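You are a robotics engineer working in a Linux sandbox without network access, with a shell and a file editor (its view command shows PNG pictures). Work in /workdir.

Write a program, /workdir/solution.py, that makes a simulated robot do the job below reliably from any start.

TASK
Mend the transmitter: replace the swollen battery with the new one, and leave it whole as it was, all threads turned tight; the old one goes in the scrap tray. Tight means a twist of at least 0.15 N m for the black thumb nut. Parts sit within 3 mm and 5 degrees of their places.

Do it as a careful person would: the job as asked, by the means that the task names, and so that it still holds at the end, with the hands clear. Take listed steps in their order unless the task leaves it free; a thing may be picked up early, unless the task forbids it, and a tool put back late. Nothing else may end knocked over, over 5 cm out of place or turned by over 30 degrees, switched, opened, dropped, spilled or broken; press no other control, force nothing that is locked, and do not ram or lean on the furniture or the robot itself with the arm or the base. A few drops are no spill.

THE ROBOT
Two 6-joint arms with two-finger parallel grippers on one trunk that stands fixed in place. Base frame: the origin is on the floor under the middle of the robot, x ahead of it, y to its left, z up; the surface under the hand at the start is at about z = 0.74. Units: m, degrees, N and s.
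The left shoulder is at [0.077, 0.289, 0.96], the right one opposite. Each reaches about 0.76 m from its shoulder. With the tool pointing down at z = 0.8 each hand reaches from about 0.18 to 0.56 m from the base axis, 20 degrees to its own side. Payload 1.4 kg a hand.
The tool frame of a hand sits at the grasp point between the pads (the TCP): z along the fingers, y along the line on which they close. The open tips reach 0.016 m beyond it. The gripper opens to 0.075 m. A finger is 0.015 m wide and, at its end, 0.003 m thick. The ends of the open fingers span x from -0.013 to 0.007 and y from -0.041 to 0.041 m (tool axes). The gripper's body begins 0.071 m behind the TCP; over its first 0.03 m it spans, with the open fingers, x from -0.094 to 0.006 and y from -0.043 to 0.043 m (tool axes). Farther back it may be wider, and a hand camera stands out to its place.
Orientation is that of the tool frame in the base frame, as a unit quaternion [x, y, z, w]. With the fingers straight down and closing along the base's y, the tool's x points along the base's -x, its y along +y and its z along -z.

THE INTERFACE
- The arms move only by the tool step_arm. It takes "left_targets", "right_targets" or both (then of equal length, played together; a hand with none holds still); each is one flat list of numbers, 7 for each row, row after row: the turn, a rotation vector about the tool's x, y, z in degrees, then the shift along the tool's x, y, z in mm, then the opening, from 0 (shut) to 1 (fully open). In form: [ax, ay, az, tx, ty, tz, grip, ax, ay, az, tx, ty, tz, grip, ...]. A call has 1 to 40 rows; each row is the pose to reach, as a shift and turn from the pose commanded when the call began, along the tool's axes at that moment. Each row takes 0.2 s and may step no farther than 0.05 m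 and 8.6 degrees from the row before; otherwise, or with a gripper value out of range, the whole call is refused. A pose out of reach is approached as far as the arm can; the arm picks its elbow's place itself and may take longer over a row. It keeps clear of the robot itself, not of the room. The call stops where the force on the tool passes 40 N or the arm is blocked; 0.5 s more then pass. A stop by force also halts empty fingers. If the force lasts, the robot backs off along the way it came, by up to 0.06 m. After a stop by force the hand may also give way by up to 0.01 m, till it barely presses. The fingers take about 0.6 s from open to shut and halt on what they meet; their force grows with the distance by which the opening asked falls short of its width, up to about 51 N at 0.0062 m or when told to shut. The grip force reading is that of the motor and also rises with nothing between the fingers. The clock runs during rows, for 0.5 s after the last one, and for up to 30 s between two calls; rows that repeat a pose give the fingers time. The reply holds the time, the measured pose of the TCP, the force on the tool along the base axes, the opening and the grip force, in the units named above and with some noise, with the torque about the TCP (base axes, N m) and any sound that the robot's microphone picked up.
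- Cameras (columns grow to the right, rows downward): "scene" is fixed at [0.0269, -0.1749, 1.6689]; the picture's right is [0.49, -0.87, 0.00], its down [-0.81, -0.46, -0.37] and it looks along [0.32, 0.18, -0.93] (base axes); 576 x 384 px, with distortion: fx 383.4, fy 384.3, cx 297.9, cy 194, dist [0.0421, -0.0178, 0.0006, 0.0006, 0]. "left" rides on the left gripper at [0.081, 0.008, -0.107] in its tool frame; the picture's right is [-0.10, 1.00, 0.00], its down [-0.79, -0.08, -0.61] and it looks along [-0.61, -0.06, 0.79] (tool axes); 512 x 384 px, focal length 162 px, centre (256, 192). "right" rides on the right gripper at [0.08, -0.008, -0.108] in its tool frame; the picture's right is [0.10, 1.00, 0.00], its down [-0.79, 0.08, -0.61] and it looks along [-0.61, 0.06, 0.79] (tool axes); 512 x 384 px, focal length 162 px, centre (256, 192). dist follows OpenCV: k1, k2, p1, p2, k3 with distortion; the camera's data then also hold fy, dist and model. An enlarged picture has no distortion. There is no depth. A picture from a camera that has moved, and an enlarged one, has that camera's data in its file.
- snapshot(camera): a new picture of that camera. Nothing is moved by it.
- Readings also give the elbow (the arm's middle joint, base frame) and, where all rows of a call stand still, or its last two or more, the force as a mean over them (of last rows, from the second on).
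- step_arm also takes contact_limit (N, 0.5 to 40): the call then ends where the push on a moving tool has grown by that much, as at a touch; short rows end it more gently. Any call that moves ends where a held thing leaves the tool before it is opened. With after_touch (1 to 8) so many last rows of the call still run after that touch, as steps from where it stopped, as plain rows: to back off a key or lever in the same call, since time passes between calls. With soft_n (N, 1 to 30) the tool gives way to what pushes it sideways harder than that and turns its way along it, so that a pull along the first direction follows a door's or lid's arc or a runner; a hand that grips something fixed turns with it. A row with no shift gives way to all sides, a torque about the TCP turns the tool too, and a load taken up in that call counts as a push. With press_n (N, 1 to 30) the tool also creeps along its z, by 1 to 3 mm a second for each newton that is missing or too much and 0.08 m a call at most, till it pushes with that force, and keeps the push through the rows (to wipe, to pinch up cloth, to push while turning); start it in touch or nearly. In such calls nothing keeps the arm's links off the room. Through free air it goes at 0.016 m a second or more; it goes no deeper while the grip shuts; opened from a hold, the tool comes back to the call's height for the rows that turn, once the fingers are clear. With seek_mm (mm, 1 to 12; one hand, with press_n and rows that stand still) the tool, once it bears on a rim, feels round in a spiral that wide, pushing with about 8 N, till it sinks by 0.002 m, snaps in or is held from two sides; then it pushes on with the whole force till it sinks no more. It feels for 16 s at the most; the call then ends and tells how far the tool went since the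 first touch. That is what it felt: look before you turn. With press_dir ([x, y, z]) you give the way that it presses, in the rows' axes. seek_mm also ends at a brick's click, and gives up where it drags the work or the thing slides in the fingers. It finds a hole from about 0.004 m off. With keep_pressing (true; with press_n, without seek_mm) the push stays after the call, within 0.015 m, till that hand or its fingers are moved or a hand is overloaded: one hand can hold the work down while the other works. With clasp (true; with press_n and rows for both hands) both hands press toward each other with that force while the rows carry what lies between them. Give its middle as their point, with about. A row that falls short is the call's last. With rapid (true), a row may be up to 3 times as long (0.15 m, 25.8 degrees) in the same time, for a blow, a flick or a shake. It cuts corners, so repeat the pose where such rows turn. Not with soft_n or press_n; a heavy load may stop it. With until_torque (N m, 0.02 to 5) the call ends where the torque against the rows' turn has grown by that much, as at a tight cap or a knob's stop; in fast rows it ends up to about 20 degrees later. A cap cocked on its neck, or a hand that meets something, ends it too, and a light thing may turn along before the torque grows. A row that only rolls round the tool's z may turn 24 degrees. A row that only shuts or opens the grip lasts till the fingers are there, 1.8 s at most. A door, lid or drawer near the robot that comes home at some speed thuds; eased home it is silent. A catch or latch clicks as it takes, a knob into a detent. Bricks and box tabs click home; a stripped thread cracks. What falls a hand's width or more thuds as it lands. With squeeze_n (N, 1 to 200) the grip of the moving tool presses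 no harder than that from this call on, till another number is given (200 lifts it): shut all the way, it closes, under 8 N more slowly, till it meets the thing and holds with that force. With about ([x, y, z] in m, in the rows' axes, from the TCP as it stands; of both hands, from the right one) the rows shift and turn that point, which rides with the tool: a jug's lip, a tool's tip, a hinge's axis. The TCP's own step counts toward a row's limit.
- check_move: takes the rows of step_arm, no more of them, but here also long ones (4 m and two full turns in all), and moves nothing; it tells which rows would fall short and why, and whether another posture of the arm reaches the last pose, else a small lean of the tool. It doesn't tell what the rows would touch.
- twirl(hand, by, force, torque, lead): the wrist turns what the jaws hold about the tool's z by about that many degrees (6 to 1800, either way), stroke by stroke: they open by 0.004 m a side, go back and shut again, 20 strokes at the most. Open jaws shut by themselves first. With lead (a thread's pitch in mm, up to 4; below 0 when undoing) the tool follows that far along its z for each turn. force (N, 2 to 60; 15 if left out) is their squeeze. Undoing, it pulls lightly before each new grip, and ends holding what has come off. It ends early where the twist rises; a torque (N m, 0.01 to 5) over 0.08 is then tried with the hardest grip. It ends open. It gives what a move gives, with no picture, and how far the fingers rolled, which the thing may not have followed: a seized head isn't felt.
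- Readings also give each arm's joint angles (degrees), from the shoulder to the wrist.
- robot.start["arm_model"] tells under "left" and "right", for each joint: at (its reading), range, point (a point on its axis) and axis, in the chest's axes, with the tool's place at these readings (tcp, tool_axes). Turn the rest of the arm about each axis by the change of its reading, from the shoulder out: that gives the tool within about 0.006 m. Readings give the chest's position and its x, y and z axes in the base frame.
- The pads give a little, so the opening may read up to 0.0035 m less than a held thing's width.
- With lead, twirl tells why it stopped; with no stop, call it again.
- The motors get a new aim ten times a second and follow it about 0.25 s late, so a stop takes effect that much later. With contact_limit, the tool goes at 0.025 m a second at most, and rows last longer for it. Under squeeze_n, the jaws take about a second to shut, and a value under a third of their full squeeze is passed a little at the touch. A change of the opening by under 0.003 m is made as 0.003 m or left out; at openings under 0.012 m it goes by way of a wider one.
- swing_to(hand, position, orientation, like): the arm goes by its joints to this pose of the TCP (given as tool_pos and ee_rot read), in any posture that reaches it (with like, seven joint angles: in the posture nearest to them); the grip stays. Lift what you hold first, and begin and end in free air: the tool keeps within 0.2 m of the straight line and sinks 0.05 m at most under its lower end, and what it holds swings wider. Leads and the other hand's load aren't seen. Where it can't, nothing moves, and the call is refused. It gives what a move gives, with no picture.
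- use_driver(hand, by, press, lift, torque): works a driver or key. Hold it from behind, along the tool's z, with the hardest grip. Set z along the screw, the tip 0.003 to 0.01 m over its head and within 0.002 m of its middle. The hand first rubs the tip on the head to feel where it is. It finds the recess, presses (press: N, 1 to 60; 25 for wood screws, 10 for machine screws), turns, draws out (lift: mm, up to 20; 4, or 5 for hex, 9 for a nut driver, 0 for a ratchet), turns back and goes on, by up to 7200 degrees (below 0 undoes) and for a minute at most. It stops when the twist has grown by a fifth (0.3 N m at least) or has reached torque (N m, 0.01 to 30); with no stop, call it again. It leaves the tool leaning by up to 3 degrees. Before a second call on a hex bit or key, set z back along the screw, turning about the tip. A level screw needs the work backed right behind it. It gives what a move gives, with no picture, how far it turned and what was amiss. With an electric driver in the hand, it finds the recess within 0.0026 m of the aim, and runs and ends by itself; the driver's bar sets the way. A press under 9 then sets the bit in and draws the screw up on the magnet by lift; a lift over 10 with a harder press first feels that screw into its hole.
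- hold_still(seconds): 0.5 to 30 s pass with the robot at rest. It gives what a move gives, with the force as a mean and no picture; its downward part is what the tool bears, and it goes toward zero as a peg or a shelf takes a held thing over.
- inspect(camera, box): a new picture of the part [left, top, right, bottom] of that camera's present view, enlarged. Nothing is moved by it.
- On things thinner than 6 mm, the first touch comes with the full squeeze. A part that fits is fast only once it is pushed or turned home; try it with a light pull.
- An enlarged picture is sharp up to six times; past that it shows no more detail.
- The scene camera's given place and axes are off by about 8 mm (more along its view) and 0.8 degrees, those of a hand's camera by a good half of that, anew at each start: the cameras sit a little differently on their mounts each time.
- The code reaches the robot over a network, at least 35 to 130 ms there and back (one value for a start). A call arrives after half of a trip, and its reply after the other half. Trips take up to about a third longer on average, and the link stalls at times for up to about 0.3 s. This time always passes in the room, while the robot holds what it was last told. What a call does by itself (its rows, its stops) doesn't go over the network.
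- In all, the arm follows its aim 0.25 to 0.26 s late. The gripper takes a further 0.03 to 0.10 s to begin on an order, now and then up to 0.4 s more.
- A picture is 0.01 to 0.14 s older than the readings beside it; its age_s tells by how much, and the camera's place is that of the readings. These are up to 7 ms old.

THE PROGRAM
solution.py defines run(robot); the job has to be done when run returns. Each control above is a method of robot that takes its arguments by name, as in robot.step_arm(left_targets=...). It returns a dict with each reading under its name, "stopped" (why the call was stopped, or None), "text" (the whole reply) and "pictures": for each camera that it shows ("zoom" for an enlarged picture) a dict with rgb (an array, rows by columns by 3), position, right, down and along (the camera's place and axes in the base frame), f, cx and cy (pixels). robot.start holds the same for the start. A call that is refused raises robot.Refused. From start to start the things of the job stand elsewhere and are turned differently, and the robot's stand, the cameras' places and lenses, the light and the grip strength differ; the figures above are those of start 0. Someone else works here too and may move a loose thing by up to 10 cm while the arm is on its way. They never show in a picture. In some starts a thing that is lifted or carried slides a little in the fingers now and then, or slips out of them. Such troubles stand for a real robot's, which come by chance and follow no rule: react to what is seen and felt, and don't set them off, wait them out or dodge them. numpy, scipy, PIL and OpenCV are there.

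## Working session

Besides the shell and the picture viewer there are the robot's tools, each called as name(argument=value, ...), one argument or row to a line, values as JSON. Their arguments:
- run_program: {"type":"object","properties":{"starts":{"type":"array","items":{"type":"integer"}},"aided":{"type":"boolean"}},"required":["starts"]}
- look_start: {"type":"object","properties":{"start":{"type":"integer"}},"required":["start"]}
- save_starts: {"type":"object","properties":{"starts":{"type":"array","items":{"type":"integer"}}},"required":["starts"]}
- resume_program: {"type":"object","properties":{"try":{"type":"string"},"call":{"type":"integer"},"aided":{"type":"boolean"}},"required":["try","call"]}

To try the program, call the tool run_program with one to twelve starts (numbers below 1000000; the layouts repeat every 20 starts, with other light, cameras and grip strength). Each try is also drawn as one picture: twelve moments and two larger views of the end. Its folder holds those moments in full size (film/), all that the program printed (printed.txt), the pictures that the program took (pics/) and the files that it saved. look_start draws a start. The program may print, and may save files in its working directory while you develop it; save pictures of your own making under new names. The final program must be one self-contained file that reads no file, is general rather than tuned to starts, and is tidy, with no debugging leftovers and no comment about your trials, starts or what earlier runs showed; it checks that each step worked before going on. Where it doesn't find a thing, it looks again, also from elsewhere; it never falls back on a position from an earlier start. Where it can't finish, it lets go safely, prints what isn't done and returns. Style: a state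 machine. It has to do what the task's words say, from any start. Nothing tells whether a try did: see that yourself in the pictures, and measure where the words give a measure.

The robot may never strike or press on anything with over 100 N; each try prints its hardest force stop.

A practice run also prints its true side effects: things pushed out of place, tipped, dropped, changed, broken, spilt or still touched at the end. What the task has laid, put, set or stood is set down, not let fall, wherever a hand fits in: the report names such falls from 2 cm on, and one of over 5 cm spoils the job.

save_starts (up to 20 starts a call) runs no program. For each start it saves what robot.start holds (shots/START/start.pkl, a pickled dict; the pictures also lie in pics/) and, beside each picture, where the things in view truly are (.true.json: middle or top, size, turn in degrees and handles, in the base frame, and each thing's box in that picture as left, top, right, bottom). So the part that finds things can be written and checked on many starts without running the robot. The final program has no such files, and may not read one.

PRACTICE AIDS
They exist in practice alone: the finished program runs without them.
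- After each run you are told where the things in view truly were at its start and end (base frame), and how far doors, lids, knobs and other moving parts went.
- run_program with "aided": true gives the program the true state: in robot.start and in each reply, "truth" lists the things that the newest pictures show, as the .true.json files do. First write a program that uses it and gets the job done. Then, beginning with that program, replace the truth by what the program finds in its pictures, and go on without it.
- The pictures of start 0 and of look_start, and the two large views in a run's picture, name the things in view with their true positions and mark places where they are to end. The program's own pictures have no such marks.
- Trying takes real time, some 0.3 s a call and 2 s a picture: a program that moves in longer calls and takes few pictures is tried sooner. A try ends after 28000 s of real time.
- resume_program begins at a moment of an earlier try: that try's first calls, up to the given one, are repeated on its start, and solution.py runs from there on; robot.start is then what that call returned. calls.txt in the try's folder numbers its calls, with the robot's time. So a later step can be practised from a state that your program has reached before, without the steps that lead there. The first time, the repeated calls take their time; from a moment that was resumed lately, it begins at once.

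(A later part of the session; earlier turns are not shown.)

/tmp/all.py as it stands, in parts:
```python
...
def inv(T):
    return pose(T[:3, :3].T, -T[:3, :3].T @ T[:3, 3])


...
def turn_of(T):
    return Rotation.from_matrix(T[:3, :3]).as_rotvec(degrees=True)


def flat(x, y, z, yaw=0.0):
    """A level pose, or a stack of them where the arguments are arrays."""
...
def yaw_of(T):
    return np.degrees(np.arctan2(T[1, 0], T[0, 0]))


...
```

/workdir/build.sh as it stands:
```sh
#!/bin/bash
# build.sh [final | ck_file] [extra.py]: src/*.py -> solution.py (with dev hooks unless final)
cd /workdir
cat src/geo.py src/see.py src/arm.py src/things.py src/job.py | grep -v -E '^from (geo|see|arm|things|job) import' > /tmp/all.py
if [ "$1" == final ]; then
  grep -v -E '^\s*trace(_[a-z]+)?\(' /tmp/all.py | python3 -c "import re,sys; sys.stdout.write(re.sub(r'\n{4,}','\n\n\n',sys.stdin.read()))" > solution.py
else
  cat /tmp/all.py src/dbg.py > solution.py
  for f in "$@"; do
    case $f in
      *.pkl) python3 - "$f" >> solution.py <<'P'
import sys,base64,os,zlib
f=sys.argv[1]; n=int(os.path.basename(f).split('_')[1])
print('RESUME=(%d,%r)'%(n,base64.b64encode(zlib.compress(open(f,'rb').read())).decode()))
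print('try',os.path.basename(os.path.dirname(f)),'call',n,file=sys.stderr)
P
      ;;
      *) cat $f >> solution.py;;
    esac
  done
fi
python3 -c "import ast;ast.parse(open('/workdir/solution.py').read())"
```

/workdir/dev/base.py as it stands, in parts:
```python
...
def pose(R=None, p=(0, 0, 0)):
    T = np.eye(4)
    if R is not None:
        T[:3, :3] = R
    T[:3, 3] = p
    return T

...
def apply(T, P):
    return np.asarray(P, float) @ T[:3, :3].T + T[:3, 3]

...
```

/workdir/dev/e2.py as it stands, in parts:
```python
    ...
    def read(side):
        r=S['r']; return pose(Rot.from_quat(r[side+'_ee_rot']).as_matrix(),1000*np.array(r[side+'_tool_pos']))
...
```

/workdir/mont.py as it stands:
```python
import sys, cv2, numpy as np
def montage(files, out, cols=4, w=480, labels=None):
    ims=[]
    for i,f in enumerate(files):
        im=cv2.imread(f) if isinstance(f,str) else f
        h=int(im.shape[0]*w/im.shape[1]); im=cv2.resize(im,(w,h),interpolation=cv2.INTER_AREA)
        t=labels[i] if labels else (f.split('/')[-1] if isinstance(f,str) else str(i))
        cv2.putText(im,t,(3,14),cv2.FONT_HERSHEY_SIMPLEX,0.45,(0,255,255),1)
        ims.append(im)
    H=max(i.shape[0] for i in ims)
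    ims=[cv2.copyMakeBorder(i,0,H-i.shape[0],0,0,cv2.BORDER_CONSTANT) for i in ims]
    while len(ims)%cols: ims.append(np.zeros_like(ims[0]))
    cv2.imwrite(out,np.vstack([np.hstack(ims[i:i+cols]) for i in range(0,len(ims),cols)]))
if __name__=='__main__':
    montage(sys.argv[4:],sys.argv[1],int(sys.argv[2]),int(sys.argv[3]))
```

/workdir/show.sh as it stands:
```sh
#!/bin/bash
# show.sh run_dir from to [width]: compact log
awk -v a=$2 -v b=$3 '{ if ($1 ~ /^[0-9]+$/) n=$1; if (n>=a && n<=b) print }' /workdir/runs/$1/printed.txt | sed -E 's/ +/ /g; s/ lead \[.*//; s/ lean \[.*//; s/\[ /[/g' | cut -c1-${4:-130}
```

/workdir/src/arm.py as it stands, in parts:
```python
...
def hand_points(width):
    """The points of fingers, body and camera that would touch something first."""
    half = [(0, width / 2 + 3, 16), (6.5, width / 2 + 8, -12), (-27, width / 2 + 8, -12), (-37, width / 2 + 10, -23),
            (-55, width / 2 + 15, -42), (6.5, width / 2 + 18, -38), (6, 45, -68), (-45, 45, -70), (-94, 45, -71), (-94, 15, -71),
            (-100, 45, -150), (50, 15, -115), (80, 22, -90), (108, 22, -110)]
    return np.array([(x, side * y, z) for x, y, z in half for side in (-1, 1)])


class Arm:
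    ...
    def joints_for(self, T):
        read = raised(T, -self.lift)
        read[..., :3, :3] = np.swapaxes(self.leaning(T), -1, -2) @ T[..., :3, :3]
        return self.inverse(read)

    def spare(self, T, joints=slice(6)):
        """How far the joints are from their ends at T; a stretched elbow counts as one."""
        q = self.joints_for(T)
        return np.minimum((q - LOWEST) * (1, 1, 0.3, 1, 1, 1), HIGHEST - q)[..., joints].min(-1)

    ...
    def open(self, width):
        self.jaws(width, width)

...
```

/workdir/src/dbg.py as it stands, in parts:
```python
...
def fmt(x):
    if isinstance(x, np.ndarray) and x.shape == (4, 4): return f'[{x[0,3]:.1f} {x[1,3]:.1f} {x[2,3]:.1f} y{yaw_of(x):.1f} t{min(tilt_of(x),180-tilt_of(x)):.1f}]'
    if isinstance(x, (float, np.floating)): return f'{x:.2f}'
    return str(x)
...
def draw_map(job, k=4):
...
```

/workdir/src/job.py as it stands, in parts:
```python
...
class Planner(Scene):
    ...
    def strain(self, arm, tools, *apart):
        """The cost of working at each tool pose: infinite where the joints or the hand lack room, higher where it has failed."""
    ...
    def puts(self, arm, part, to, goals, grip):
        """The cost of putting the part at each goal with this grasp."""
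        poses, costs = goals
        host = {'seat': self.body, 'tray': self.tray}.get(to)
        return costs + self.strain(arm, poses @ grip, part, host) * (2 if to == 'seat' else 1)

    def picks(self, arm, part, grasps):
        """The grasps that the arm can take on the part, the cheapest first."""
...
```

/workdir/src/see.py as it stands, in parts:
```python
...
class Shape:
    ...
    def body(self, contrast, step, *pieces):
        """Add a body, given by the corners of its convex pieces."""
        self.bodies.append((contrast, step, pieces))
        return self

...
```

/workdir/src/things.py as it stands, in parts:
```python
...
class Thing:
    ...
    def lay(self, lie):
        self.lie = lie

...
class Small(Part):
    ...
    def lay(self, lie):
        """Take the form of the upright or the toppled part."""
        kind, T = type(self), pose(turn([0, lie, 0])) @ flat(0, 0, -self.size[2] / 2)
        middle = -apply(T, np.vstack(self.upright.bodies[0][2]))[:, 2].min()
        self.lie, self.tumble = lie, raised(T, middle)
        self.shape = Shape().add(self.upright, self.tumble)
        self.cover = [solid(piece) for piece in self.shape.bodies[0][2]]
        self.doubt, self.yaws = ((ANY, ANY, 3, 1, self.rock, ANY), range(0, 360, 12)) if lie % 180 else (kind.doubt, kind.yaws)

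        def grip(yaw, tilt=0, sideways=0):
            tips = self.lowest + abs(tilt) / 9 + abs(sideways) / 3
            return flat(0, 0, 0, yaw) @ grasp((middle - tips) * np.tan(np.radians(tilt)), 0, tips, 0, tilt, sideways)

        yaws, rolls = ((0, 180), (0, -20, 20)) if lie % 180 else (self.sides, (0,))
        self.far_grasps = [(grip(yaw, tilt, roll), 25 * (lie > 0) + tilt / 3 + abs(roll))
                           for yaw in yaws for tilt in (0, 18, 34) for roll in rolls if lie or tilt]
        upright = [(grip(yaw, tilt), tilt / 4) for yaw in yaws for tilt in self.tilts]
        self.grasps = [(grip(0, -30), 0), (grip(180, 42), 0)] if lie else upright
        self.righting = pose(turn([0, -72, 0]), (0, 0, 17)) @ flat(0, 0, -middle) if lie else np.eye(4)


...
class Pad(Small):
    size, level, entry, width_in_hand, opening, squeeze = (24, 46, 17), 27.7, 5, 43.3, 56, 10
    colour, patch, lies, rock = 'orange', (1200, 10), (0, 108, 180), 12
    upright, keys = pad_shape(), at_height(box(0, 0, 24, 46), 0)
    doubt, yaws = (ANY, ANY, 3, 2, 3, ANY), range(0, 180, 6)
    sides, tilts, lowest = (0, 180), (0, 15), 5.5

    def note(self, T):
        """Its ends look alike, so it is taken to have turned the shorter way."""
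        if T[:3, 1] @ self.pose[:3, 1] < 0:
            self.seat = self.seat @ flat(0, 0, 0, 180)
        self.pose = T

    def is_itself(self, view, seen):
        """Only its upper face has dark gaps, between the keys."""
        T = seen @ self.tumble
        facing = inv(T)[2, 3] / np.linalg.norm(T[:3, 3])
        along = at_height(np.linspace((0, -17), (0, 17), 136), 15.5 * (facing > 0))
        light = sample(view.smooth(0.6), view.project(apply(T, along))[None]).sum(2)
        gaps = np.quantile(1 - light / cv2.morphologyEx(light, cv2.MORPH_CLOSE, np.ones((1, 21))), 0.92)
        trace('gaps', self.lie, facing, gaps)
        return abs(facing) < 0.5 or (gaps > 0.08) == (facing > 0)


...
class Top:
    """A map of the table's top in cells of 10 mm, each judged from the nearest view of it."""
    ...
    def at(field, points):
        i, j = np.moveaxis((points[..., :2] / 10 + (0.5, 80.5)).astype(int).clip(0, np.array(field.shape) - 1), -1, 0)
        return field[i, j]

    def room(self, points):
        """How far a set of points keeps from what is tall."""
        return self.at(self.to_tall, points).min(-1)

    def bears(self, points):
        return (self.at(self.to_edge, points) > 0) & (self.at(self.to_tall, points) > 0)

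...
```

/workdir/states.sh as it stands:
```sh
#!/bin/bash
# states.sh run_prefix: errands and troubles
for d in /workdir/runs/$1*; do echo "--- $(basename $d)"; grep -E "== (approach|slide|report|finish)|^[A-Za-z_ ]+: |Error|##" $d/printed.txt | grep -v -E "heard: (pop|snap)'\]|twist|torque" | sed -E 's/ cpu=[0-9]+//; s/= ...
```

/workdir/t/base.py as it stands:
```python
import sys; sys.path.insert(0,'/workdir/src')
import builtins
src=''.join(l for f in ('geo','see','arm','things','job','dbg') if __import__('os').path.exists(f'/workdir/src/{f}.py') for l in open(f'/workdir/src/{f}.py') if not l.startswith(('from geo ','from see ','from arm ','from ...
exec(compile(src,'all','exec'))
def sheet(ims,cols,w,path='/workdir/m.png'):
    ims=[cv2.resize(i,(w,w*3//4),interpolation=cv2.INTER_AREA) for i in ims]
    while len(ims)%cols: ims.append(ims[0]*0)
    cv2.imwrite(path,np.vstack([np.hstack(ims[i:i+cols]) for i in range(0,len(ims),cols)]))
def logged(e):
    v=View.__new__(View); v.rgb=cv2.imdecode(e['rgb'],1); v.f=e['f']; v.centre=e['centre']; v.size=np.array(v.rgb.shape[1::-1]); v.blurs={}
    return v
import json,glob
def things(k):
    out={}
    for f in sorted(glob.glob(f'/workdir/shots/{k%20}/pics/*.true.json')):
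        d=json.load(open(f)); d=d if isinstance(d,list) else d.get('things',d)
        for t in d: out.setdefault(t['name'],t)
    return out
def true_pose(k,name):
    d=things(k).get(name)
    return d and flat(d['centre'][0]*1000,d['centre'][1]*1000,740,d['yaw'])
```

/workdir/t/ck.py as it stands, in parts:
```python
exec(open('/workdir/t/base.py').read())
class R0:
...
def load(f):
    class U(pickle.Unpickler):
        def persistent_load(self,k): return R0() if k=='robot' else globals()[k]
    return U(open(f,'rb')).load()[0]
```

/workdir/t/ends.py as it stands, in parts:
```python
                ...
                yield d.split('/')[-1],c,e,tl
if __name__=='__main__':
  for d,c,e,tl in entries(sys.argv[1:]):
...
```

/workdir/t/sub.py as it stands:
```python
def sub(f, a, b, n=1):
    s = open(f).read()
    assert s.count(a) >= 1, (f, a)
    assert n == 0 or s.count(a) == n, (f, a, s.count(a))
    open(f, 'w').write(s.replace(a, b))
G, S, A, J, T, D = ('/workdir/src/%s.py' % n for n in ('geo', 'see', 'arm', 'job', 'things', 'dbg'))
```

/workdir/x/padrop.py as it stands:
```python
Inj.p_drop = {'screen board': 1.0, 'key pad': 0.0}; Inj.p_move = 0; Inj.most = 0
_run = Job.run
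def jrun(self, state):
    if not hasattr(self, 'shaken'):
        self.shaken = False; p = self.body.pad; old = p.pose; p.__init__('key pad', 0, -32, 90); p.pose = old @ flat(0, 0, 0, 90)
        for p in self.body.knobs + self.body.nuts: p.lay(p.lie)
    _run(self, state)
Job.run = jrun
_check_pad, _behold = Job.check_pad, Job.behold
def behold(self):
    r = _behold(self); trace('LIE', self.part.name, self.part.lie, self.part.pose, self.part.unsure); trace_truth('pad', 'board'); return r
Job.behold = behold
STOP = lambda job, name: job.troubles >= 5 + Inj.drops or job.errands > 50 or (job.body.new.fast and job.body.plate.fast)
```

```bash
cd /workdir && sed -i 's/(gaps > 0.08)/(gaps > 0.18)/' src/things.py && ./build.sh runs/047_start143/ck_0296_recover.pkl x/inject.py x/padrop.py
```

```text
try 047_start143 call 296
```

resume_program(
  try="047_start143",
  call=296,
  aided=true,
)

```text
start 143: the program ran to its end; ended at 639 s after 66 calls; force stops 0; side effects: none; picture: runs/048_start143/film.png
truly, at the start (base frame, m): transmitter housing middle [0.325, 0.171, 0.766], turned -134.0 degrees; screen board middle [0.298, 0.197, 0.774], turned -134.0 degrees; orange key pad middle [0.275, 0.22, 0.776], turned -134.0 degrees; white face plate middle [0.298, 0.197, 0.785], turned -134.0 degrees; new battery middle [0.597, -0.078, 0.749], turned -121.0 degrees; black thumb nut middle [0.312, 0.27, 0.786], turned -134.0 degrees; black thumb nut middle [0.226, 0.181, 0.786], turned -134.0 degrees; blue stick knob middle [0.35, 0.228, 0.79], turned -134.0 degrees; blue stick knob middle [0.269, 0.145, 0.79], turned -134.0 degrees; scrap top [0.285, -0.17, 0.744], turned -90.0 degrees; scrap tray middle [0.285, -0.17, 0.754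], turned -90.0 degrees; leaflet middle [0.63, 0.213, 0.873], turned -85.0 degrees
truly, at the end (base frame, m): transmitter housing middle [0.365, 0.152, 0.766], turned -158.0 degrees; screen board middle [0.341, 0.468, 0.748], turned -88.0 degrees; orange key pad middle [0.289, 0.468, 0.753], turned -87.0 degrees; white face plate middle [0.293, 0.34, 0.752], turned 2.0 degrees; new battery middle [0.597, -0.078, 0.749], turned -121.0 degrees; black thumb nut middle [0.439, 0.412, 0.747], turned -43.0 degrees; black thumb nut middle [0.421, 0.528, 0.747], turned -28.0 degrees; blue stick knob middle [0.438, 0.302, 0.749], turned -113.0 degrees; blue stick knob middle [0.437, 0.358, 0.749], turned -178.0 degrees; swollen battery middle [0.351, 0.187, 0.754], turned -158.0 degrees; scrap top [0.285, -0.17, 0.744], turned -90.0 degrees; scrap tray middle [0.285, -0.17, 0.754], turned -90.0 degrees; leaflet middle [0.63, 0.213, 0.873], turned -85.0 degrees
0.3 3.4 0. ] lift -1.0
 359 gaps 0 1.00 0.08
 359 == behold t=624 cpu=75 key pad table
 360     . l t639 [297.5 502.3 878.3 y-139.4 t0.3] F [0.3 0.1 0.6] Mz -0.01 w75.1 lead [-0.15  0.88  0.24 -0.14 -0.35  0.11]
 362    fit key pad q=0.77 d [-0.7  1.   4.3] [ 0.  -0.2  0.6] at [285.0 482.8 744.3 y0.6 t0.2] lean [0.3 3.4 0. ] lift -1.0
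 362 gaps 0 0.97 0.03
 362    fit key pad q=0.76 d [  5.5   4.3 -21.3] [0.  0.4 0.5] at [284.3 482.8 746.7 y0.5 t0.4] lean [0.3 3.4 0. ] lift -1.0
 362 gaps 0 0.97 0.04
 362    fit key pad q=0.57 d [-3.4 -2.8 17.3] [ 0.  -7.2  0.3] at [282.3 479.0 757.3 y0.3 t7.2] lean [0.3 3.4 0. ] lift -1.0
 362 gaps 108 -0.38 0.63
 362    fit key pad q=0.91 d [0.9 1.2 1.6] [  31.2    3.2 -176.5] at [286.6 483.0 741.6 y-179.6 t20.2] lean [0.3 3.4 0. ] lift -1.0
 362 gaps 108 -0.39 0.01
 362 LIE key pad 108 [286.6 483.0 741.6 y-179.6 t20.2] True
        truth screen board [341. 468. 748.] yaw -88.0 tilt 0 rel [ -96.1 -264.5    8. ]
        truth orange key pad [289. 468. 753.] yaw -87.0 tilt 127 rel [ -47.9 -284.    13. ]
 362 == plan t=639 cpu=79 key pad table
plan: no way is seen to bring the key pad to the table
 362 == recover t=639 cpu=79 key pad table
STOPPED
```

```bash
cd /workdir && ./show.sh 048_start143 296 400 150 | grep -v -E "^ ?[0-9]+ \. " | grep -v -E "fit screen board q=0.[0-8]" | head -70; R=runs/048_start143; ls $R/fit* | xargs -n1 basename | tr '\n' ' '; python3 mont.py m.png 3 500 $(ls $R/fit*keypad* | head -6)
```

```text
 296 == recover t=0 cpu=1 screen board table
 298 == find t=493 cpu=1 screen board table
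 300 == behold t=493 cpu=2 screen board table
 303 LIE screen board 0 [353.5 171.6 769.3 y-161.1 t5.7] False
 truth screen board [354. 178. 776.] yaw -159.0 tilt 6 rel [0.5 9.3 36. ]
 truth orange key pad [337. 227. 775.] yaw -158.0 tilt 134 rel [-2.1 -42.5 35. ]
 303 == check_pad t=497 cpu=7 screen board table
 304 fit key pad q=0.27 d [-9.2 3.6 -0.1] [0. 0. 8.1] at [343.5 211.6 766.8 y-63.0 t5.7]
 304 gaps 0 0.98 0.01
 304 == plan t=497 cpu=7 screen board table
 304 plan screen board table 19.53 left [-0.0 28.0 20.0 y-90.0 t0.0] table
 304 == approach t=497 cpu=7 screen board table
 306 == pick t=506 cpu=8 screen board table
 311 == lift t=512 cpu=8 screen board table
 313 == carry t=514 cpu=8 screen board table
 315 == set_down t=519 cpu=8 screen board table
 319 ground 0.98
 319 == release t=523 cpu=8 screen board table
 321 == behold t=526 cpu=8 screen board table
 324 LIE screen board 0 [337.9 479.3 740.0 y-90.0 t0.0] True
 truth screen board [341. 468. 748.] yaw -88.0 tilt 0 rel [-96.1 -264.5 8. ]
 truth orange key pad [289. 468. 753.] yaw -87.0 tilt 127 rel [-47.9 -284. 13. ]
 324 == check_pad t=528 cpu=9 screen board table
 324 == find t=528 cpu=9 key pad table
 326 fit key pad q=0.72 d [-0.4 0.6 7.3] [-0. 0. 1.2] at [287.3 480.9 747.3 y1.2 t0.0]
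 326 gaps 0 1.00 0.01
 326 fit key pad q=0.69 d [0.3 3.3 -20.3] [0.1 0.1 1.2] at [287.3 480.9 747.7 y1.2 t0.1]
 326 gaps 0 1.00 0.01
 326 fit key pad q=0.49 d [2.4 0.7 0.7] [-0.1 -2.8 1.3] at [290.2 480.9 740.7 y1.3 t2.8]
 326 gaps 108 -0.26 0.04
 326 fit key pad q=0.86 d [1.3 0.6 1.5] [31.7 0. -176. ] at [289.0 480.8 741.5 y-178.8 t20.4]
 326 gaps 108 -0.58 0.01
 326 fit key pad q=0.56 d [3.4 0.4 -15.1] [-0. -7.3 1.2] at [290.4 478.0 752.9 y1.2 t7.3]
 326 gaps 108 -0.18 0.02
 326 fit key pad q=0.95 d [2. 3.2 -26.4] [32. -0.2 -175.9] at [289.0 480.8 741.6 y-178.7 t20.6]
 326 gaps 108 -0.58 0.01
 326 == behold t=528 cpu=13 key pad table
 329 fit key pad q=0.76 d [2. 1.2 -5.8] [-0.1 0. 1.1] at [289.8 482.7 734.2 y1.1 t0.1]
 329 gaps 0 0.97 0.02
 329 fit key pad q=0.75 d [8. 4.9 -33.3] [-0.1 0.2 1.1] at [289.7 482.7 734.7 y1.1 t0.2]
 329 gaps 0 0.97 0.02
 329 fit key pad q=0.55 d [0.9 1.2 -1.3] [0.1 -1. 1.2] at [288.6 482.7 738.7 y1.2 t1.0]
 329 gaps 108 -0.46 0.02
 329 fit key pad q=0.84 d [0.7 0.8 2.7] [31.7 3. -175.9] at [288.4 482.3 742.7 y-179.0 t20.5]
 329 gaps 108 -0.42 0.02
 329 fit key pad q=0.61 d [3. -2.7 -2.7] [0. -14.5 1.2] at [284.7 475.1 765.3 y1.2 t14.5]
 329 gaps 108 -0.23 0.65
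 329 fit key pad q=0.93 d [6.7 4.2 -25. ] [31.5 -0.3 -176.1] at [288.4 482.0 743.0 y-178.8 t20.3]
 329 gaps 108 -0.41 0.02
 329 LIE key pad 108 [288.4 482.0 743.0 y-178.8 t20.3] True
 truth screen board [341. 468. 748.] yaw -88.0 tilt 0 rel [-96.1 -264.5 8. ]
 truth orange key pad [289. 468. 753.] yaw -87.0 tilt 127 rel [-47.9 -284. 13. ]
 329 == plan t=536 cpu=19 key pad table
plan: no way is seen to bring the key pad to the table
 329 == recover t=536 cpu=19 key pad table
 333 fit transmitter q=1.00 d [1.7 -1.2 -1.3] [1. -0.9 -0.3] at [349.2 176.9 738.7 y-160.5 t1.4]
 333 == find t=548 cpu=20 key pad table
 337 fit key pad q=0.76 d [-3.3 1.6 11. ] [-0.1 0.1 0.5] at [276.1 487.7 751.0 y0.5 t0.1]
 337 gaps 0 0.95 0.05
 337 fit key pad q=0.78 d [4.6 2.7 -14.3] [-0.2 1.2 0.5] at [275.2 487.4 753.7 y0.5 t1.2]
 337 gaps 0 0.95 0.05
 337 fit key pad q=0.64 d [2.3 4.1 -0.3] [-0.1 -12.7 0.3] at [281.7 490.2 739.7 y0.3 t12.7]
 337 gaps 108 -0.37 0.45
 337 fit key pad q=0.73 d [-1.8 0.7 -1.4] [11.3 -0. -179.2] at [277.6 486.9 738.6 y-179.5 t7.2]
 337 gaps 108 -0.12 0.02
 337 fit key pad q=0.64 d [10.8 5.5 -27. ] [-0.1 -13.1 0.2] at [281.4 490.1 741.0 y0.3 t13.1]
 337 gaps 108 -0.36 0.47
 337 fit key pad q=0.76 d [-3. 2.1 -5.8] [-23.1 -0.2 -178.3] at [267.6 486.7 762.2 y-179.8 t14.8]
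 337 gaps 108 0.26 0.71
 337 fit key pad q=0.82 d [6.3 1.1 -32.1] [-0.3 3.7 0.4] at [285.7 487.3 707.9 y0.4 t3.7]
fit_0300_screenboard.jpg fit_0303_screenboard.jpg fit_0304_keypad.jpg fit_0306_screenboard.jpg fit_0308_screenboard.jpg fit_0313_screenboard.jpg fit_0315_screenboard.jpg fit_0324_screenboard.jpg fit_0326_keypad.jpg fit_0329_keypad.jpg fit_0333_transmitter.jpg fit_0337_keypad.jpg fit_0340_keypad.jpg fit_0344_transmitter.jpg fit_0348_keypad.jpg fit_0351_keypad.jpg fit_0355_transmitter.jpg fit_0359_keypad.jpg fit_0362_keypad.jpg 
```

View /workdir/m.png

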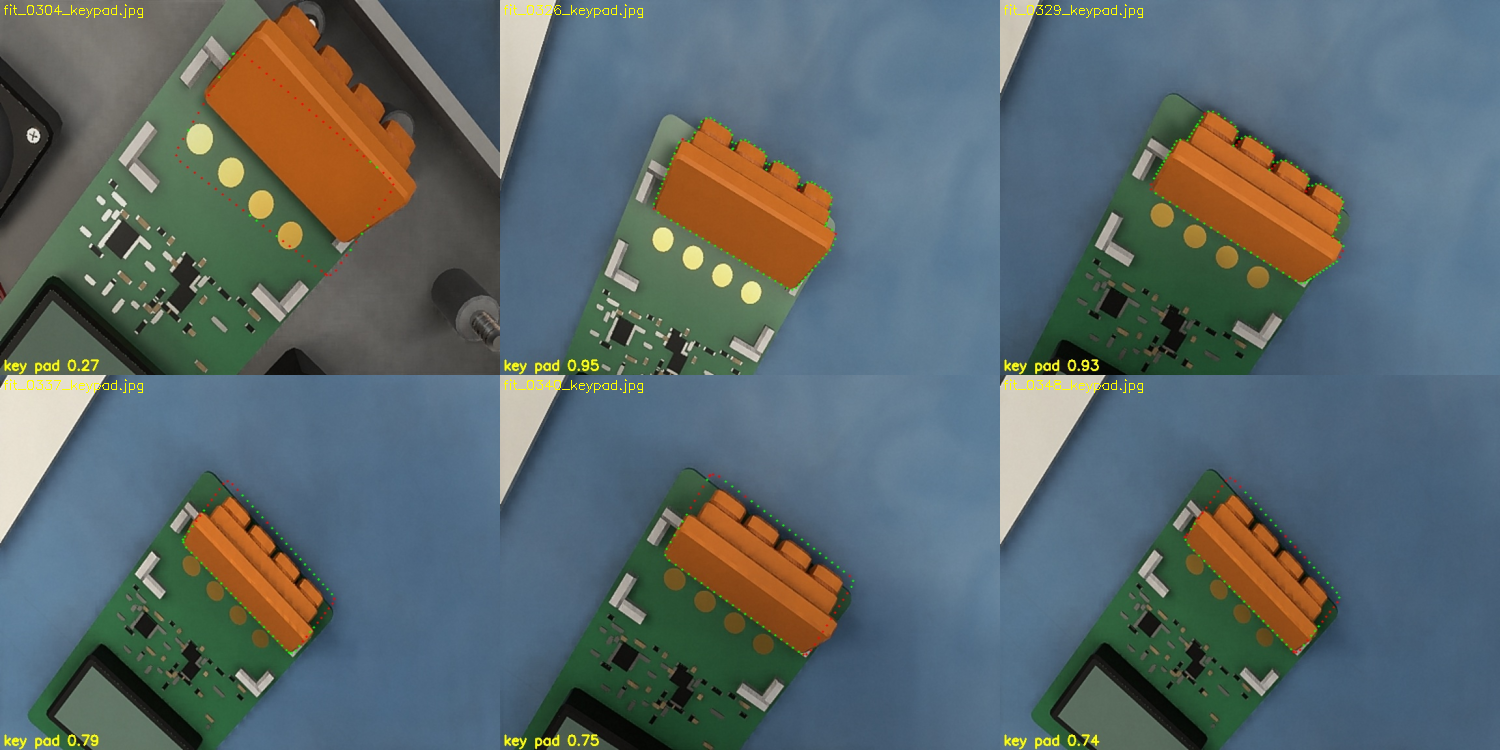

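```bash
cd /workdir && cat t/ck.py; cat > t/pad6.py <<'E'
exec(open('/workdir/t/base.py').read())
import pickle
class U(pickle.Unpickler):
    def persistent_load(self,k): return None if k=='robot' else globals()[k]
    def find_class(self,m,n): return globals()[n] if n in globals() and m in ('__main__','solution','builtins','prog') and n[0].isupper() else super().find_class(m,n)
job,name=U(open(sys.argv[1],'rb')).load()
p=job.body.pad
print(fmt(p.pose),p.lie)
for arm in job.arms:
    for g,c in p.grasps+p.far_grasps:
        t=p.pose@g
        pts=apply(t,hand_points(50))
        print(arm.side,fmt(g),c,'spare',arm.spare(t).round(1),'strain',job.strain(arm,t,p,job.body).round(1),job.strain(arm,t,p,job.body,job.body.board).round(1),'low',(pts[4:,2].min()-740).round(1),arm.joints_for(t).round())
    break
arm=job.arms[0]
goals=job.goals(arm,p,'table'); print(len(goals[0]))
for g,c in p.grasps: print(job.puts(arm,p,'table',goals,g).min())
print(job.picks(arm,p,p.grasps+p.far_grasps))
E
python3 t/pad6.py runs/048_start143/ck_0329_plan.pkl
```

```text
exec(open('/workdir/t/base.py').read())
class R0:
    calls=0
def load(f):
    class U(pickle.Unpickler):
        def persistent_load(self,k): return R0() if k=='robot' else globals()[k]
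    return U(open(f,'rb')).load()[0]
[288.4 482.0 743.0 y-178.8 t20.3] 108
left [7.3 0.0 22.7 y180.0 t30.0] 0 spare -0.4 strain inf inf low -5.5 [ 72.  46. 147. -51. -48. 118.]
left [10.9 -0.0 22.1 y-0.0 t42.0] 0 spare 9.0 strain inf inf low -24.6 [ 65.  34. 152. -63. -53. -43.]
left [-0.0 0.0 21.5 y180.0 t0.0] 25.0 spare -9.0 strain inf inf low 24.8 [ 56.  18. 141.  -8. -17. 127.]
left [-0.0 5.5 27.2 y-180.0 t20.0] 45.0 spare -23.0 strain inf inf low 19.4 [ 43.  18. 156. -39.   3. 141.]
left [-0.0 -5.5 27.2 y180.0 t20.0] 45.0 spare 6.3 strain inf inf low 18.9 [ 63.  28. 121.  23. -27. 112.]
left [-4.1 0.0 22.7 y180.0 t18.0] 31.0 spare -17.2 strain inf inf low 36.4 [ 46.  17. 129.  16.  -1. 135.]
left [-6.3 5.2 28.5 y-173.7 t26.7] 51.0 spare -35.4 strain inf inf low 31.4 [ 33.  11. 141.   0.  16. 153.]
left [-6.3 -5.2 28.5 y173.7 t26.7] 51.0 spare -0.6 strain inf inf low 30.8 [ 54.  28. 111.  39. -12. 119.]
left [-8.5 0.0 22.5 y180.0 t34.0] 36.333333333333336 spare -25.5 strain inf inf low 44.9 [ 39.  23. 115.  36.   9. 143.]
left [-13.0 4.5 28.4 y-167.0 t38.8] 56.333333333333336 spare -46.7 strain inf inf low 40.5 [ 27.  19. 124.  28.  23. 165.]
left [-13.0 -4.5 28.4 y167.0 t38.8] 56.333333333333336 spare -7.4 strain inf inf low 39.9 [ 46.  33.  99.  53.  -1. 125.]
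left [0.0 -0.0 21.5 y-0.0 t0.0] 25.0 spare 32.8 strain inf inf low 43.5 [ 41.  17. 128.   2. -12. -38.]
left [0.0 -5.5 27.2 y-0.0 t20.0] 45.0 spare 33.2 strain inf inf low 37.6 [ 50.  27. 111.  28. -28. -53.]
left [0.0 5.5 27.2 y-0.0 t20.0] 45.0 spare 21.2 strain inf inf low 38.1 [ 29.  13. 140. -16.  10. -27.]
left [4.1 -0.0 22.7 y-0.0 t18.0] 31.0 spare 19.3 strain inf inf low 42.2 [ 51.  15. 142. -20. -28. -43.]
left [6.3 -5.2 28.5 y6.3 t26.7] 51.0 spare 36.5 strain inf inf low 35.6 [ 59.  24. 122.  14. -43. -57.]
left [6.3 5.2 28.5 y-6.3 t26.7] 51.0 spare 5.3 strain inf inf low 36.3 [ 37.  16. 156. -51.  -5. -34.]
left [8.5 -0.0 22.5 y-0.0 t34.0] 36.333333333333336 spare 11.1 strain inf inf low -2.3 [ 60.  24. 150. -46. -44. -44.]
left [13.0 -4.5 28.4 y13.0 t38.8] 56.333333333333336 spare 30.0 strain inf inf low -7.3 [ 68.  27. 129.   1. -58. -61.]
left [13.0 4.5 28.4 y-13.0 t38.8] 56.333333333333336 spare -9.8 strain inf inf low -6.8 [ 49.  44. 163. -98. -24. -39.]
2986
7.139601048722174
7.139601048722174
[]
```

```bash
cd /workdir && cat > t/pad6.py <<'E'
exec(open('/workdir/t/ck.py').read())
job=load(sys.argv[1]); p=job.body.pad; arm=job.arms[0]
t=p.pose@p.far_grasps[9][0]
pts=apply(t,hand_points(50))
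print(pts.round()); print(job.top.room(pts), job.top.bears(pts), Top.at(job.top.to_tall,pts))
cv2.imwrite('m.png',draw_map(job))
E
python3 t/pad6.py runs/048_start143/ck_0329_plan.pkl
```

```text
[[287. 454. 748.]
 [286. 510. 748.]
 [271. 449. 772.]
 [270. 515. 772.]
 [303. 450. 784.]
 [301. 515. 784.]
 [308. 448. 798.]
 [307. 518. 797.]
 [319. 443. 822.]
 [317. 523. 821.]
 [263. 439. 797.]
 [261. 525. 796.]
 [253. 437. 825.]
 [251. 527. 825.]
 [300. 438. 845.]
 [298. 528. 844.]
 [345. 439. 863.]
 [344. 529. 862.]
 [345. 469. 862.]
 [344. 499. 862.]
 [324. 439. 939.]
 [322. 529. 938.]
 [195. 466. 854.]
 [194. 496. 854.]
 [175. 458. 820.]
 [174. 502. 820.]
 [142. 458. 829.]
 [141. 502. 829.]]
175.90698 [ True  True  True  True  True  True  True  True  True  True  True  True  True  True  True  True  True  True  True  True  True  True  True  True  True  True False False] [237.9 249.7 257.9 269.7 227.9 241.7 217.9 233.7 205.9 225.7 265.9 281.7 275.9 293.6 225.9 247.7 175.9 215.8 191.8 197.7 205.9 231.8 341.8 347.7 349.8 367.7 389.8 397.7]
```

View /workdir/m.png

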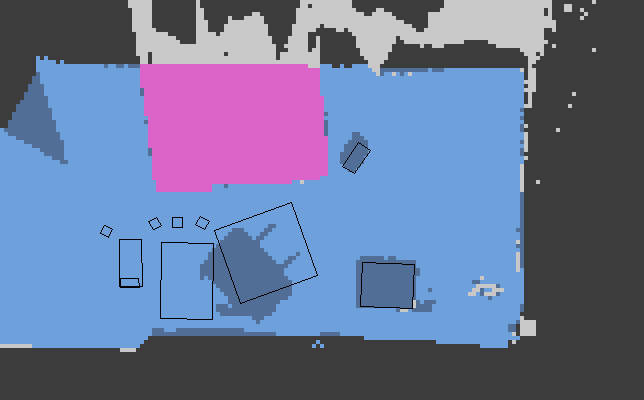

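```bash
cd /workdir && cat > /tmp/e.py <<'E'
exec(open('/workdir/t/sub.py').read())
sub(T, '''        """Its ends look alike, so it is taken to have turned the shorter way."""
        if T[:3, 1]''', '''        """On its side it may lean by any angle. Its ends look alike, so it is taken to have turned the shorter way."""
        if self.lie % 180:
            upright = T @ self.tumble
            self.lay(self.lie + turn_of(flat(0, 0, 0, -yaw_of(T)) @ T)[1])
            T = upright @ inv(self.tumble)
        if T[:3, 1]''')
sub(T, "(0, 108, 180), 12", "(0, 106, 130, 180), 10")
sub(T, '''25 * (lie > 0) + tilt / 3 + abs(roll))
                           for yaw in yaws for tilt in (0, 18, 34) for roll''', '''25 * (lie > 0) + abs(tilt) / 3 + abs(roll))
                           for yaw in yaws for tilt in (0, 18, 34, -18) for roll''')
E
python3 /tmp/e.py; ./build.sh runs/047_start143/ck_0296_recover.pkl x/inject.py x/padrop.py
```

```text
try 047_start143 call 296
```

resume_program(
  try="047_start143",
  call=296,
  aided=true,
)

```text
start 143: the program ran to its end; ended at 951 s after 411 calls; force stops 0; side effects: none; picture: runs/049_start143/film.png
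truly, at the start (base frame, m): transmitter housing middle [0.325, 0.171, 0.766], turned -134.0 degrees; screen board middle [0.298, 0.197, 0.774], turned -134.0 degrees; orange key pad middle [0.275, 0.22, 0.776], turned -134.0 degrees; white face plate middle [0.298, 0.197, 0.785], turned -134.0 degrees; new battery middle [0.597, -0.078, 0.749], turned -121.0 degrees; black thumb nut middle [0.312, 0.27, 0.786], turned -134.0 degrees; black thumb nut middle [0.226, 0.181, 0.786], turned -134.0 degrees; blue stick knob middle [0.35, 0.228, 0.79], turned -134.0 degrees; blue stick knob middle [0.269, 0.145, 0.79], turned -134.0 degrees; scrap top [0.285, -0.17, 0.744], turned -90.0 degrees; scrap tray middle [0.285, -0.17, 0.754], turned -90.0 degrees; leaflet middle [0.63, 0.213, 0.873], turned -85.0 degrees
truly, at the end (base frame, m): transmitter housing middle [0.365, 0.152, 0.766], turned -159.0 degrees; screen board middle [0.351, 0.188, 0.774], turned -159.0 degrees; orange key pad middle [0.34, 0.218, 0.776], turned -159.0 degrees; white face plate middle [0.351, 0.187, 0.786], turned -159.0 degrees; black thumb nut middle [0.439, 0.412, 0.747], turned -43.0 degrees; black thumb nut middle [0.421, 0.528, 0.747], turned -28.0 degrees; blue stick knob middle [0.438, 0.302, 0.749], turned -113.0 degrees; blue stick knob middle [0.437, 0.358, 0.749], turned -178.0 degrees; swollen battery middle [0.283, -0.173, 0.753], turned -179.0 degrees; scrap top [0.285, -0.17, 0.744], turned -90.0 degrees; leaflet middle [0.63, 0.213, 0.873], turned -85.0 degrees; scrap tray middle [0.285, -0.17, 0.754], turned -90.0 degrees
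5 -1.4  2.4] Mz 0.03 w15.3 lead [ 0.28  0.56  0.25 -0.63  0.43 -0.43]
 701     . l t947 [350.1 189.1 800.0 y109.7 t20.1] F [-2.1 -0.6  5.2] Mz 0.04 w15.3 lead [ 0.28  1.03  0.4  -1.2   0.43 -0.44]
 702     . l t948 [350.4 189.0 799.6 y109.6 t20.2] F [-3.8 -0.1  7. ] Mz 0.06 w15.3 lead [ 0.28  1.51  0.52 -1.64  0.42 -0.42]
 703    fit track q=0.20 d [-3.8 -4.5  0.2] [ 0.  -0.  -9.1] at [355.2 186.3 740.2 y-169.5 t0.0] lean [0.  3.1 0. ] lift -4.0
 703 sunk [-0.3 -0.2 0.2 y-0.1 t0.1]
        truth white face plate [352. 187. 786.] yaw -159.0 tilt 1 rel [-0.4  0.2 46. ]
 704 == release t=948 cpu=41 face plate seat
 705     . l t950 [351.3 188.8 800.0 y109.5 t20.3] F [-0.3  0.5  1. ] Mz 0.01 w30.3 lead [ 0.29  0.6   0.24 -0.44  0.38 -0.43]
 706     . l t951 [348.0 200.1 833.3 y109.4 t20.6] F [ 0.2  0.2 -0.9] Mz 0.01 w30.3 lead [ 0.16 -0.68 -0.72  0.64 -0.31 -0.4 ]
 707    fit face plate q=0.97 d [-1.  -0.8  1.1] [ 0.3  0.7 -0.1] at [353.8 181.8 775.1 y-160.5 t0.8] lean [0.  3.1 0. ] lift -4.0
 707 seating face plate [-1.  -0.8  1.1] [ 0.3  0.7 -0.1]
        truth white face plate [351. 187. 786.] yaw -159.0 tilt 0 rel [ 0.5 -0.2 46. ]
 707 == plan t=951 cpu=41 face plate seat
STOPPED
```

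```bash
cd /workdir && ./states.sh 049_ 160; ./show.sh 049_start143 324 707 150 | grep -E "LIE|truth (orange|screen)|seating|ground|== (check|behold|find)|plan " | head -60
```

```text
--- 049_start143
 304 t=497 board table; 332 t=542 pad table; 359 t=581 pad table; 387 t=624 swollen tray; 415 t=659 new table; 438 t=696 new seat; 500 t=751 board seat; 565 t=800 pad seat;
    577 ## step_arm ['stopped in row 4 (left hand): the held thing left the tool; the commanded pose is now the measured one']

   lift: the left arm was stopped: stopped in row 4 (left hand): the held thing left the tool; the commanded pose is now the measured one

    579 ## step_arm ['stopped in row 7 (left hand): the held thing left the tool; the commanded pose is now the measured one']

   recover: the pad has left the fingers
 590 t=837 pad seat; 658 t=902 plate seat;
 324 == behold t=529 cpu=8 screen board table
 327 LIE screen board 0 [337.5 480.3 740.0 y-89.5 t0.0] True
 truth screen board [341. 469. 748.] yaw -88.0 tilt 0 rel [-96.5 -265.4 8. ]
 truth orange key pad [289. 469. 753.] yaw -86.0 tilt 127 rel [-48.3 -284.9 13. ]
 327 == check_pad t=532 cpu=9 screen board table
 327 == find t=532 cpu=9 key pad table
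 329 == behold t=532 cpu=17 key pad table
 332 LIE key pad 128.70 [284.7 482.0 740.9 y-178.2 t0.1] True
 truth screen board [341. 469. 748.] yaw -88.0 tilt 0 rel [-96.5 -265.4 8. ]
 truth orange key pad [289. 469. 753.] yaw -86.0 tilt 127 rel [-48.3 -284.9 13. ]
 332 == plan t=542 cpu=20 key pad table
 332 plan key pad table 150.70 left [0.0 -0.0 21.5 y-0.0 t0.0] table
 354 ground -1.00
 356 == behold t=578 cpu=21 key pad table
 359 LIE key pad 111.61 [281.9 561.2 741.0 y-90.2 t0.3] False
 truth screen board [341. 469. 748.] yaw -88.0 tilt 0 rel [-96.5 -265.4 8. ]
 truth orange key pad [288. 547. 750.] yaw 2.0 tilt 110 rel [-76.6 -357.6 10. ]
 359 == plan t=581 cpu=25 key pad table
 359 plan key pad table 8.09 left [11.3 -0.0 22.1 y-0.0 t42.0] table
 382 ground -7.62
 384 == behold t=618 cpu=27 key pad table
 387 LIE key pad 0 [348.1 561.7 738.9 y119.6 t0.1] False
 truth screen board [341. 469. 748.] yaw -88.0 tilt 0 rel [-96.5 -265.4 8. ]
 truth orange key pad [351. 549. 748.] yaw 32.0 tilt 0 rel [-135.7 -335.8 8. ]
 387 == plan t=624 cpu=27 key pad table
 387 plan swollen battery tray 14.06 left [-0.0 -3.3 21.9 y-90.0 t12.0] tray
 412 ground 9.06
 415 == plan t=659 cpu=28 swollen battery tray
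 415 plan new battery seat 62.40 right [3.5 -6.5 23.8 y-96.1 t27.6] table
 435 ground -0.57
 438 == plan t=696 cpu=31 new battery table
 438 plan new battery seat 13.87 left [-0.0 -0.0 21.0 y-90.0 t0.0] seat
 500 == plan t=751 cpu=33 new battery seat
 500 plan screen board seat 27.00 left [-0.0 28.0 20.0 y-90.0 t0.0] seat
 truth screen board [354. 185. 786.] yaw -159.0 tilt 1 rel [-2.2 2.8 46. ]
 truth screen board [350. 187. 779.] yaw -159.0 tilt 0 rel [0.8 -0.6 39. ]
 truth screen board [351. 187. 774.] yaw -158.0 tilt 0 rel [-0.1 -0.2 34. ]
 562 seating screen board [0.2 0. -0.1] [-0.1 0.2 0.1]
 truth screen board [351. 187. 774.] yaw -158.0 tilt 0 rel [-0.1 -0.2 34. ]
 562 == check_pad t=797 cpu=35 screen board seat
 562 == plan t=797 cpu=35 screen board seat
 562 == check_board t=797 cpu=35 screen board seat
 565 seating screen board [0.1 0. -0. ] [-0.1 -0.1 0.1]
 truth screen board [351. 187. 774.] yaw -158.0 tilt 0 rel [-0.1 -0.2 34. ]
 565 == check_pad t=800 cpu=35 screen board seat
 565 == plan t=800 cpu=35 screen board seat
 565 plan key pad seat 12.00 left [-0.0 0.0 21.5 y180.0 t0.0] seat
 582 == find t=828 cpu=36 key pad seat
 584 == behold t=828 cpu=36 key pad seat
 587 LIE key pad 0 [344.0 564.6 739.3 y121.5 t0.2] False
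 truth screen board [351. 187. 774.] yaw -158.0 tilt 0 rel [-0.1 -0.2 34. ]
 truth orange key pad [351. 550. 748.] yaw 34.0 tilt 0 rel [-136.1 -336.8 8. ]
 587 == plan t=832 cpu=36 key pad seat
 587 == check_board t=832 cpu=36 key pad seat
 590 seating screen board [0.1 0. 0. ] [-0.2 -0.2 0.1]
 truth screen board [351. 187. 774.] yaw -158.0 tilt 0 rel [-0.1 -0.2 34. ]
 590 == check_pad t=837 cpu=37 screen board seat
 590 == plan t=837 cpu=37 screen board seat
 590 plan key pad seat 12.00 left [-0.0 0.0 21.5 y180.0 t0.0] seat
 truth orange key pad [341. 216. 785.] yaw -158.0 tilt 0 rel [-1.7 -30.8 45. ]
```

```bash
cd /workdir && ./show.sh 049_start143 566 610 150 | head -75;  ./show.sh 049_start143 340 346 150;  ./show.sh 049_start143 368 376 150
```

```text
 566 . l t809 [348.3 561.4 803.5 y-60.6 t0.2] F [0.9 0. 0.1] Mz 0.01 w55.1
 567 fit key pad q=1.00 d [6. 2.4 1.2] [-0.1 -1.1 0.5] at [343.0 565.8 740.2 y120.1 t1.0]
 567 gaps 0 0.90 0.65
 567 == pick t=809 cpu=35 key pad seat
 568 . l t810 [343.3 565.2 782.8 y-59.9 t0.9] F [0.1 -0.5 0.5] Mz -0.02 w55.1
 569 fit key pad q=1.00 d [0.2 0.3 0.5] [0. -0.7 -0.1] at [342.7 565.8 740.7 y120.0 t1.7]
 569 gaps 0 0.88 0.63
 570 . l t812 [341.7 564.3 761.5 y-59.9 t1.7] F [-0.3 -0.3 1. ] Mz -0.01 w55.1
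 571 . l t813 [342.2 563.5 761.6 y-60.1 t1.6] F [-0.8 -0.6 0.5] Mz 0.0 w55.1
 572 . l t814 [342.1 564.8 761.4 y-59.8 t1.3] F [-0.1 -0.2 1.6] Mz 0.0 w55.1
 573 . l t816 [342.0 564.9 761.3 y-59.5 t1.3] F [-0.5 -0.4 0. ] Mz 0.03 w45.2
 574 . l t817 [342.0 564.9 761.3 y-59.5 t1.3] F [0. 0.2 0.3] Mz 0.0 w45.2
 575 . l t819 [342.0 564.9 761.2 y-59.5 t1.3] F [-1. -1.6 0.9] Mz 0.04 w45.2
 576 . l t820 [342.0 564.9 761.2 y-59.5 t1.3] F [-0.6 -0.2 0.7] Mz 0.04 w45.2
 576 == lift t=820 cpu=35 key pad seat
 577 ## step_arm ['stopped in row 4 (left hand): the held thing left the tool; the commanded pose is now the measured one']
 577 . l t821 [343.4 565.2 772.8 y-59.5 t1.2] F [1. 2. -0.5] Mz -0.05 w40.1
lift: the left arm was stopped: stopped in row 4 (left hand): the held thing left the tool; the commanded pose is now the measured one
 578 == recover t=822 cpu=35 key pad seat
 579 ## step_arm ['stopped in row 7 (left hand): the held thing left the tool; the commanded pose is now the measured one']
 579 . l t824 [344.1 564.6 830.4 y-59.5 t1.2] F [-0.1 2. -1.4] Mz -0.01 w29.2
recover: the key pad has left the fingers
 580 == recover t=825 cpu=35 key pad seat
 581 . l t826 [344.3 564.5 830.1 y-59.5 t1.3] F [-0.2 0.1 -0.3] Mz -0.01 w50.3
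 582 . l t828 [344.5 564.8 844.4 y-59.5 t1.2] F [-0.3 -1. -1.9] Mz 0.0 w50.3
 582 == find t=828 cpu=36 key pad seat
 584 fit key pad q=1.00 d [-1.2 2.7 1.4] [1.3 -1. 121.8] at [342.6 566.7 741.4 y121.8 t1.3]
 584 gaps 0 0.93 0.65
 584 == behold t=828 cpu=36 key pad seat
 585 . l t832 [361.9 583.7 870.6 y-136.6 t0.4] F [-2.5 -1.7 -0.1] Mz 0.0 w50.3
 587 fit key pad q=0.99 d [2.1 1.9 -0.7] [0.2 -0.1 121.5] at [344.0 564.6 739.3 y121.5 t0.2]
 587 gaps 0 0.97 0.54
 587 LIE key pad 0 [344.0 564.6 739.3 y121.5 t0.2] False
 truth screen board [351. 187. 774.] yaw -158.0 tilt 0 rel [-0.1 -0.2 34. ]
 truth orange key pad [351. 550. 748.] yaw 34.0 tilt 0 rel [-136.1 -336.8 8. ]
 587 == plan t=832 cpu=36 key pad seat
 587 == check_board t=832 cpu=36 key pad seat
 588 . l t837 [374.9 171.5 871.1 y158.0 t0.4] F [2.2 -1. -0.2] Mz 0.01 w50.3
 589 fit transmitter q=0.99 d [0.2 0.6 -0.3] [-0.1 0.2 -0.4] at [350.2 180.9 739.7 y-160.4 t0.2]
 590 fit screen board q=0.97 d [0.1 0. 0. ] [-0.2 -0.2 0.1] at [349.8 180.6 766.0 y-160.3 t0.3]
 590 seating screen board [0.1 0. 0. ] [-0.2 -0.2 0.1]
 truth screen board [351. 187. 774.] yaw -158.0 tilt 0 rel [-0.1 -0.2 34. ]
 590 == check_pad t=837 cpu=37 screen board seat
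 590 == plan t=837 cpu=37 screen board seat
 590 plan key pad seat 12.00 left [-0.0 0.0 21.5 y180.0 t0.0] seat
 590 == approach t=837 cpu=37 key pad seat
 591 . l t846 [344.2 566.7 802.2 y-58.5 t0.9] F [0.9 0.7 0.8] Mz -0.01 w56.1
 592 fit key pad q=1.00 d [2.5 -0.3 1.2] [0. -0.9 0.2] at [342.9 566.9 740.5 y121.8 t1.1]
 592 gaps 0 0.90 0.58
 592 == pick t=846 cpu=37 key pad seat
 593 . l t847 [344.4 566.8 783.7 y-58.3 t1.3] F [-0.3 -0.1 1.9] Mz -0.04 w56.1
 594 fit key pad q=1.00 d [-1.9 -0.3 1. ] [0. -0.7 -0.1] at [344.1 565.4 741.5 y121.6 t1.8]
 594 gaps 0 0.88 0.64
 595 . l t848 [343.9 564.5 782.7 y-58.5 t1.4] F [-0.1 -0.7 0.8] Mz -0.02 w56.1
 596 . l t850 [344.8 566.2 762.6 y-58.2 t1.8] F [-1. -0.1 0.4] Mz -0.01 w56.1
 597 . l t851 [343.7 564.5 761.5 y-58.3 t1.8] F [0.8 1.4 0.7] Mz -0.02 w56.1
 598 . l t852 [342.9 563.3 762.5 y-58.3 t1.8] F [0.8 0.1 -1.1] Mz -0.02 w56.1
 599 . l t854 [345.4 565.1 763.1 y-58.4 t2.0] F [0.6 0.7 -0.5] Mz 0.01 w56.1
 600 . l t856 [345.9 565.9 763.7 y-58.4 t2.2] F [0.3 -0.4 0.7] Mz -0.01 w40.5
 601 . l t857 [345.9 565.9 763.8 y-58.4 t2.2] F [0.2 0.8 0.3] Mz 0.04 w40.5
 602 . l t858 [345.9 565.9 763.8 y-58.4 t2.2] F [-0.5 -0.5 0.8] Mz 0.02 w40.5
 603 . l t860 [346.0 565.9 763.9 y-58.4 t2.2] F [0.2 0.9 0.6] Mz -0.01 w40.5
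 603 == lift t=860 cpu=37 key pad seat
 604 . l t861 [346.2 566.0 777.0 y-58.4 t2.2] F [0.3 -0.2 -1.2] Mz -0.01 w40.5
 605 fit key pad q=1.00 d [-0.5 -1.8 0.5] [-0.1 -0.1 -0.2] at [346.2 566.0 755.1 y121.4 t1.9]
 605 == carry t=861 cpu=37 key pad seat
 606 . l t870 [351.6 224.3 846.1 y120.4 t0.6] F [1.2 -0.4 -0.9] Mz 0.03 w40.5
 607 . l t872 [339.8 209.6 833.2 y109.7 t0.5] F [-1.1 1.6 1.4] Mz 0.03 w40.5
 608 fit key pad q=0.98 d [0.1 -0.1 -0.5] [-0.2 -0.3 0.4] at [339.5 210.1 810.8 y-70.1 t0.4]
 609 fit transmitter q=0.98 d [1.2 3. 0.3] [0.2 -0.3 -0.1] at [349.7 177.5 740.3 y-160.5 t0.4]
 609 == insert t=872 cpu=37 key pad seat
 610 . l t874 [339.3 207.6 804.9 y109.7 t0.0] F [-0.2 0.1 0.3] Mz -0.02 w40.5
 340 . l t556 [285.6 480.3 761.2 y-178.3 t0.4] F [0.6 0.3 -0.4] Mz 0.02 w55.1
 341 . l t557 [286.1 480.7 761.2 y-178.5 t0.4] F [0.9 0.3 -1.2] Mz 0.01 w55.1
 342 . l t559 [286.8 480.8 761.6 y-178.4 t0.3] F [0. 0. -0.2] Mz 0.0 w45.6
 343 . l t560 [286.8 480.8 761.6 y-178.4 t0.3] F [-0.2 0. -0.2] Mz 0.02 w45.6
 344 . l t562 [286.9 480.8 761.7 y-178.4 t0.3] F [2. 1. -0.2] Mz 0.01 w45.6
 345 . l t563 [286.9 480.9 761.7 y-178.4 t0.3] F [1.1 1.3 -0.1] Mz -0.02 w45.6
 345 == lift t=563 cpu=21 key pad table
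 346 . l t564 [287.0 480.7 775.2 y-178.5 t0.4] F [-0.5 0.6 -1.4] Mz 0.05 w45.6
 368 . l t598 [283.8 544.9 764.1 y-88.9 t41.8] F [0.5 -0.5 0.5] Mz 0.03 w40.5
 369 . l t600 [283.9 545.0 764.1 y-88.9 t41.8] F [-0.6 -1.1 0.6] Mz 0.0 w40.5
 370 . l t601 [283.9 545.0 764.1 y-88.9 t41.8] F [-1. -1. 1.2] Mz 0.01 w40.5
 370 == lift t=601 cpu=26 key pad table
 371 . l t603 [284.0 545.1 777.1 y-88.9 t41.8] F [0. 0.2 -1.4] Mz 0.04 w40.5
 372 fit key pad q=1.00 d [-3.7 -0.6 -1.3] [-0.3 -2.2 0.2] at [283.2 560.0 754.7 y-88.2 t2.4]
 372 == carry t=603 cpu=26 key pad table
 373 . l t608 [335.2 567.6 810.6 y-60.3 t27.5] F [-0.4 0.4 -0.5] Mz 0.03 w40.5
 374 fit key pad q=1.00 d [-0.7 0.1 -0.1] [-0.1 -0.8 0.1] at [343.0 554.2 788.0 y-60.2 t72.3]
 374 == set_down t=608 cpu=26 key pad table
 375 . l t610 [337.2 565.4 783.8 y-60.2 t27.2] F [0.5 2.6 0.3] Mz -0.01 w40.5
 376 . l t611 [337.3 565.5 781.4 y-60.2 t27.2] F [0.6 0.3 1.1] Mz -0.03 w40.5
```

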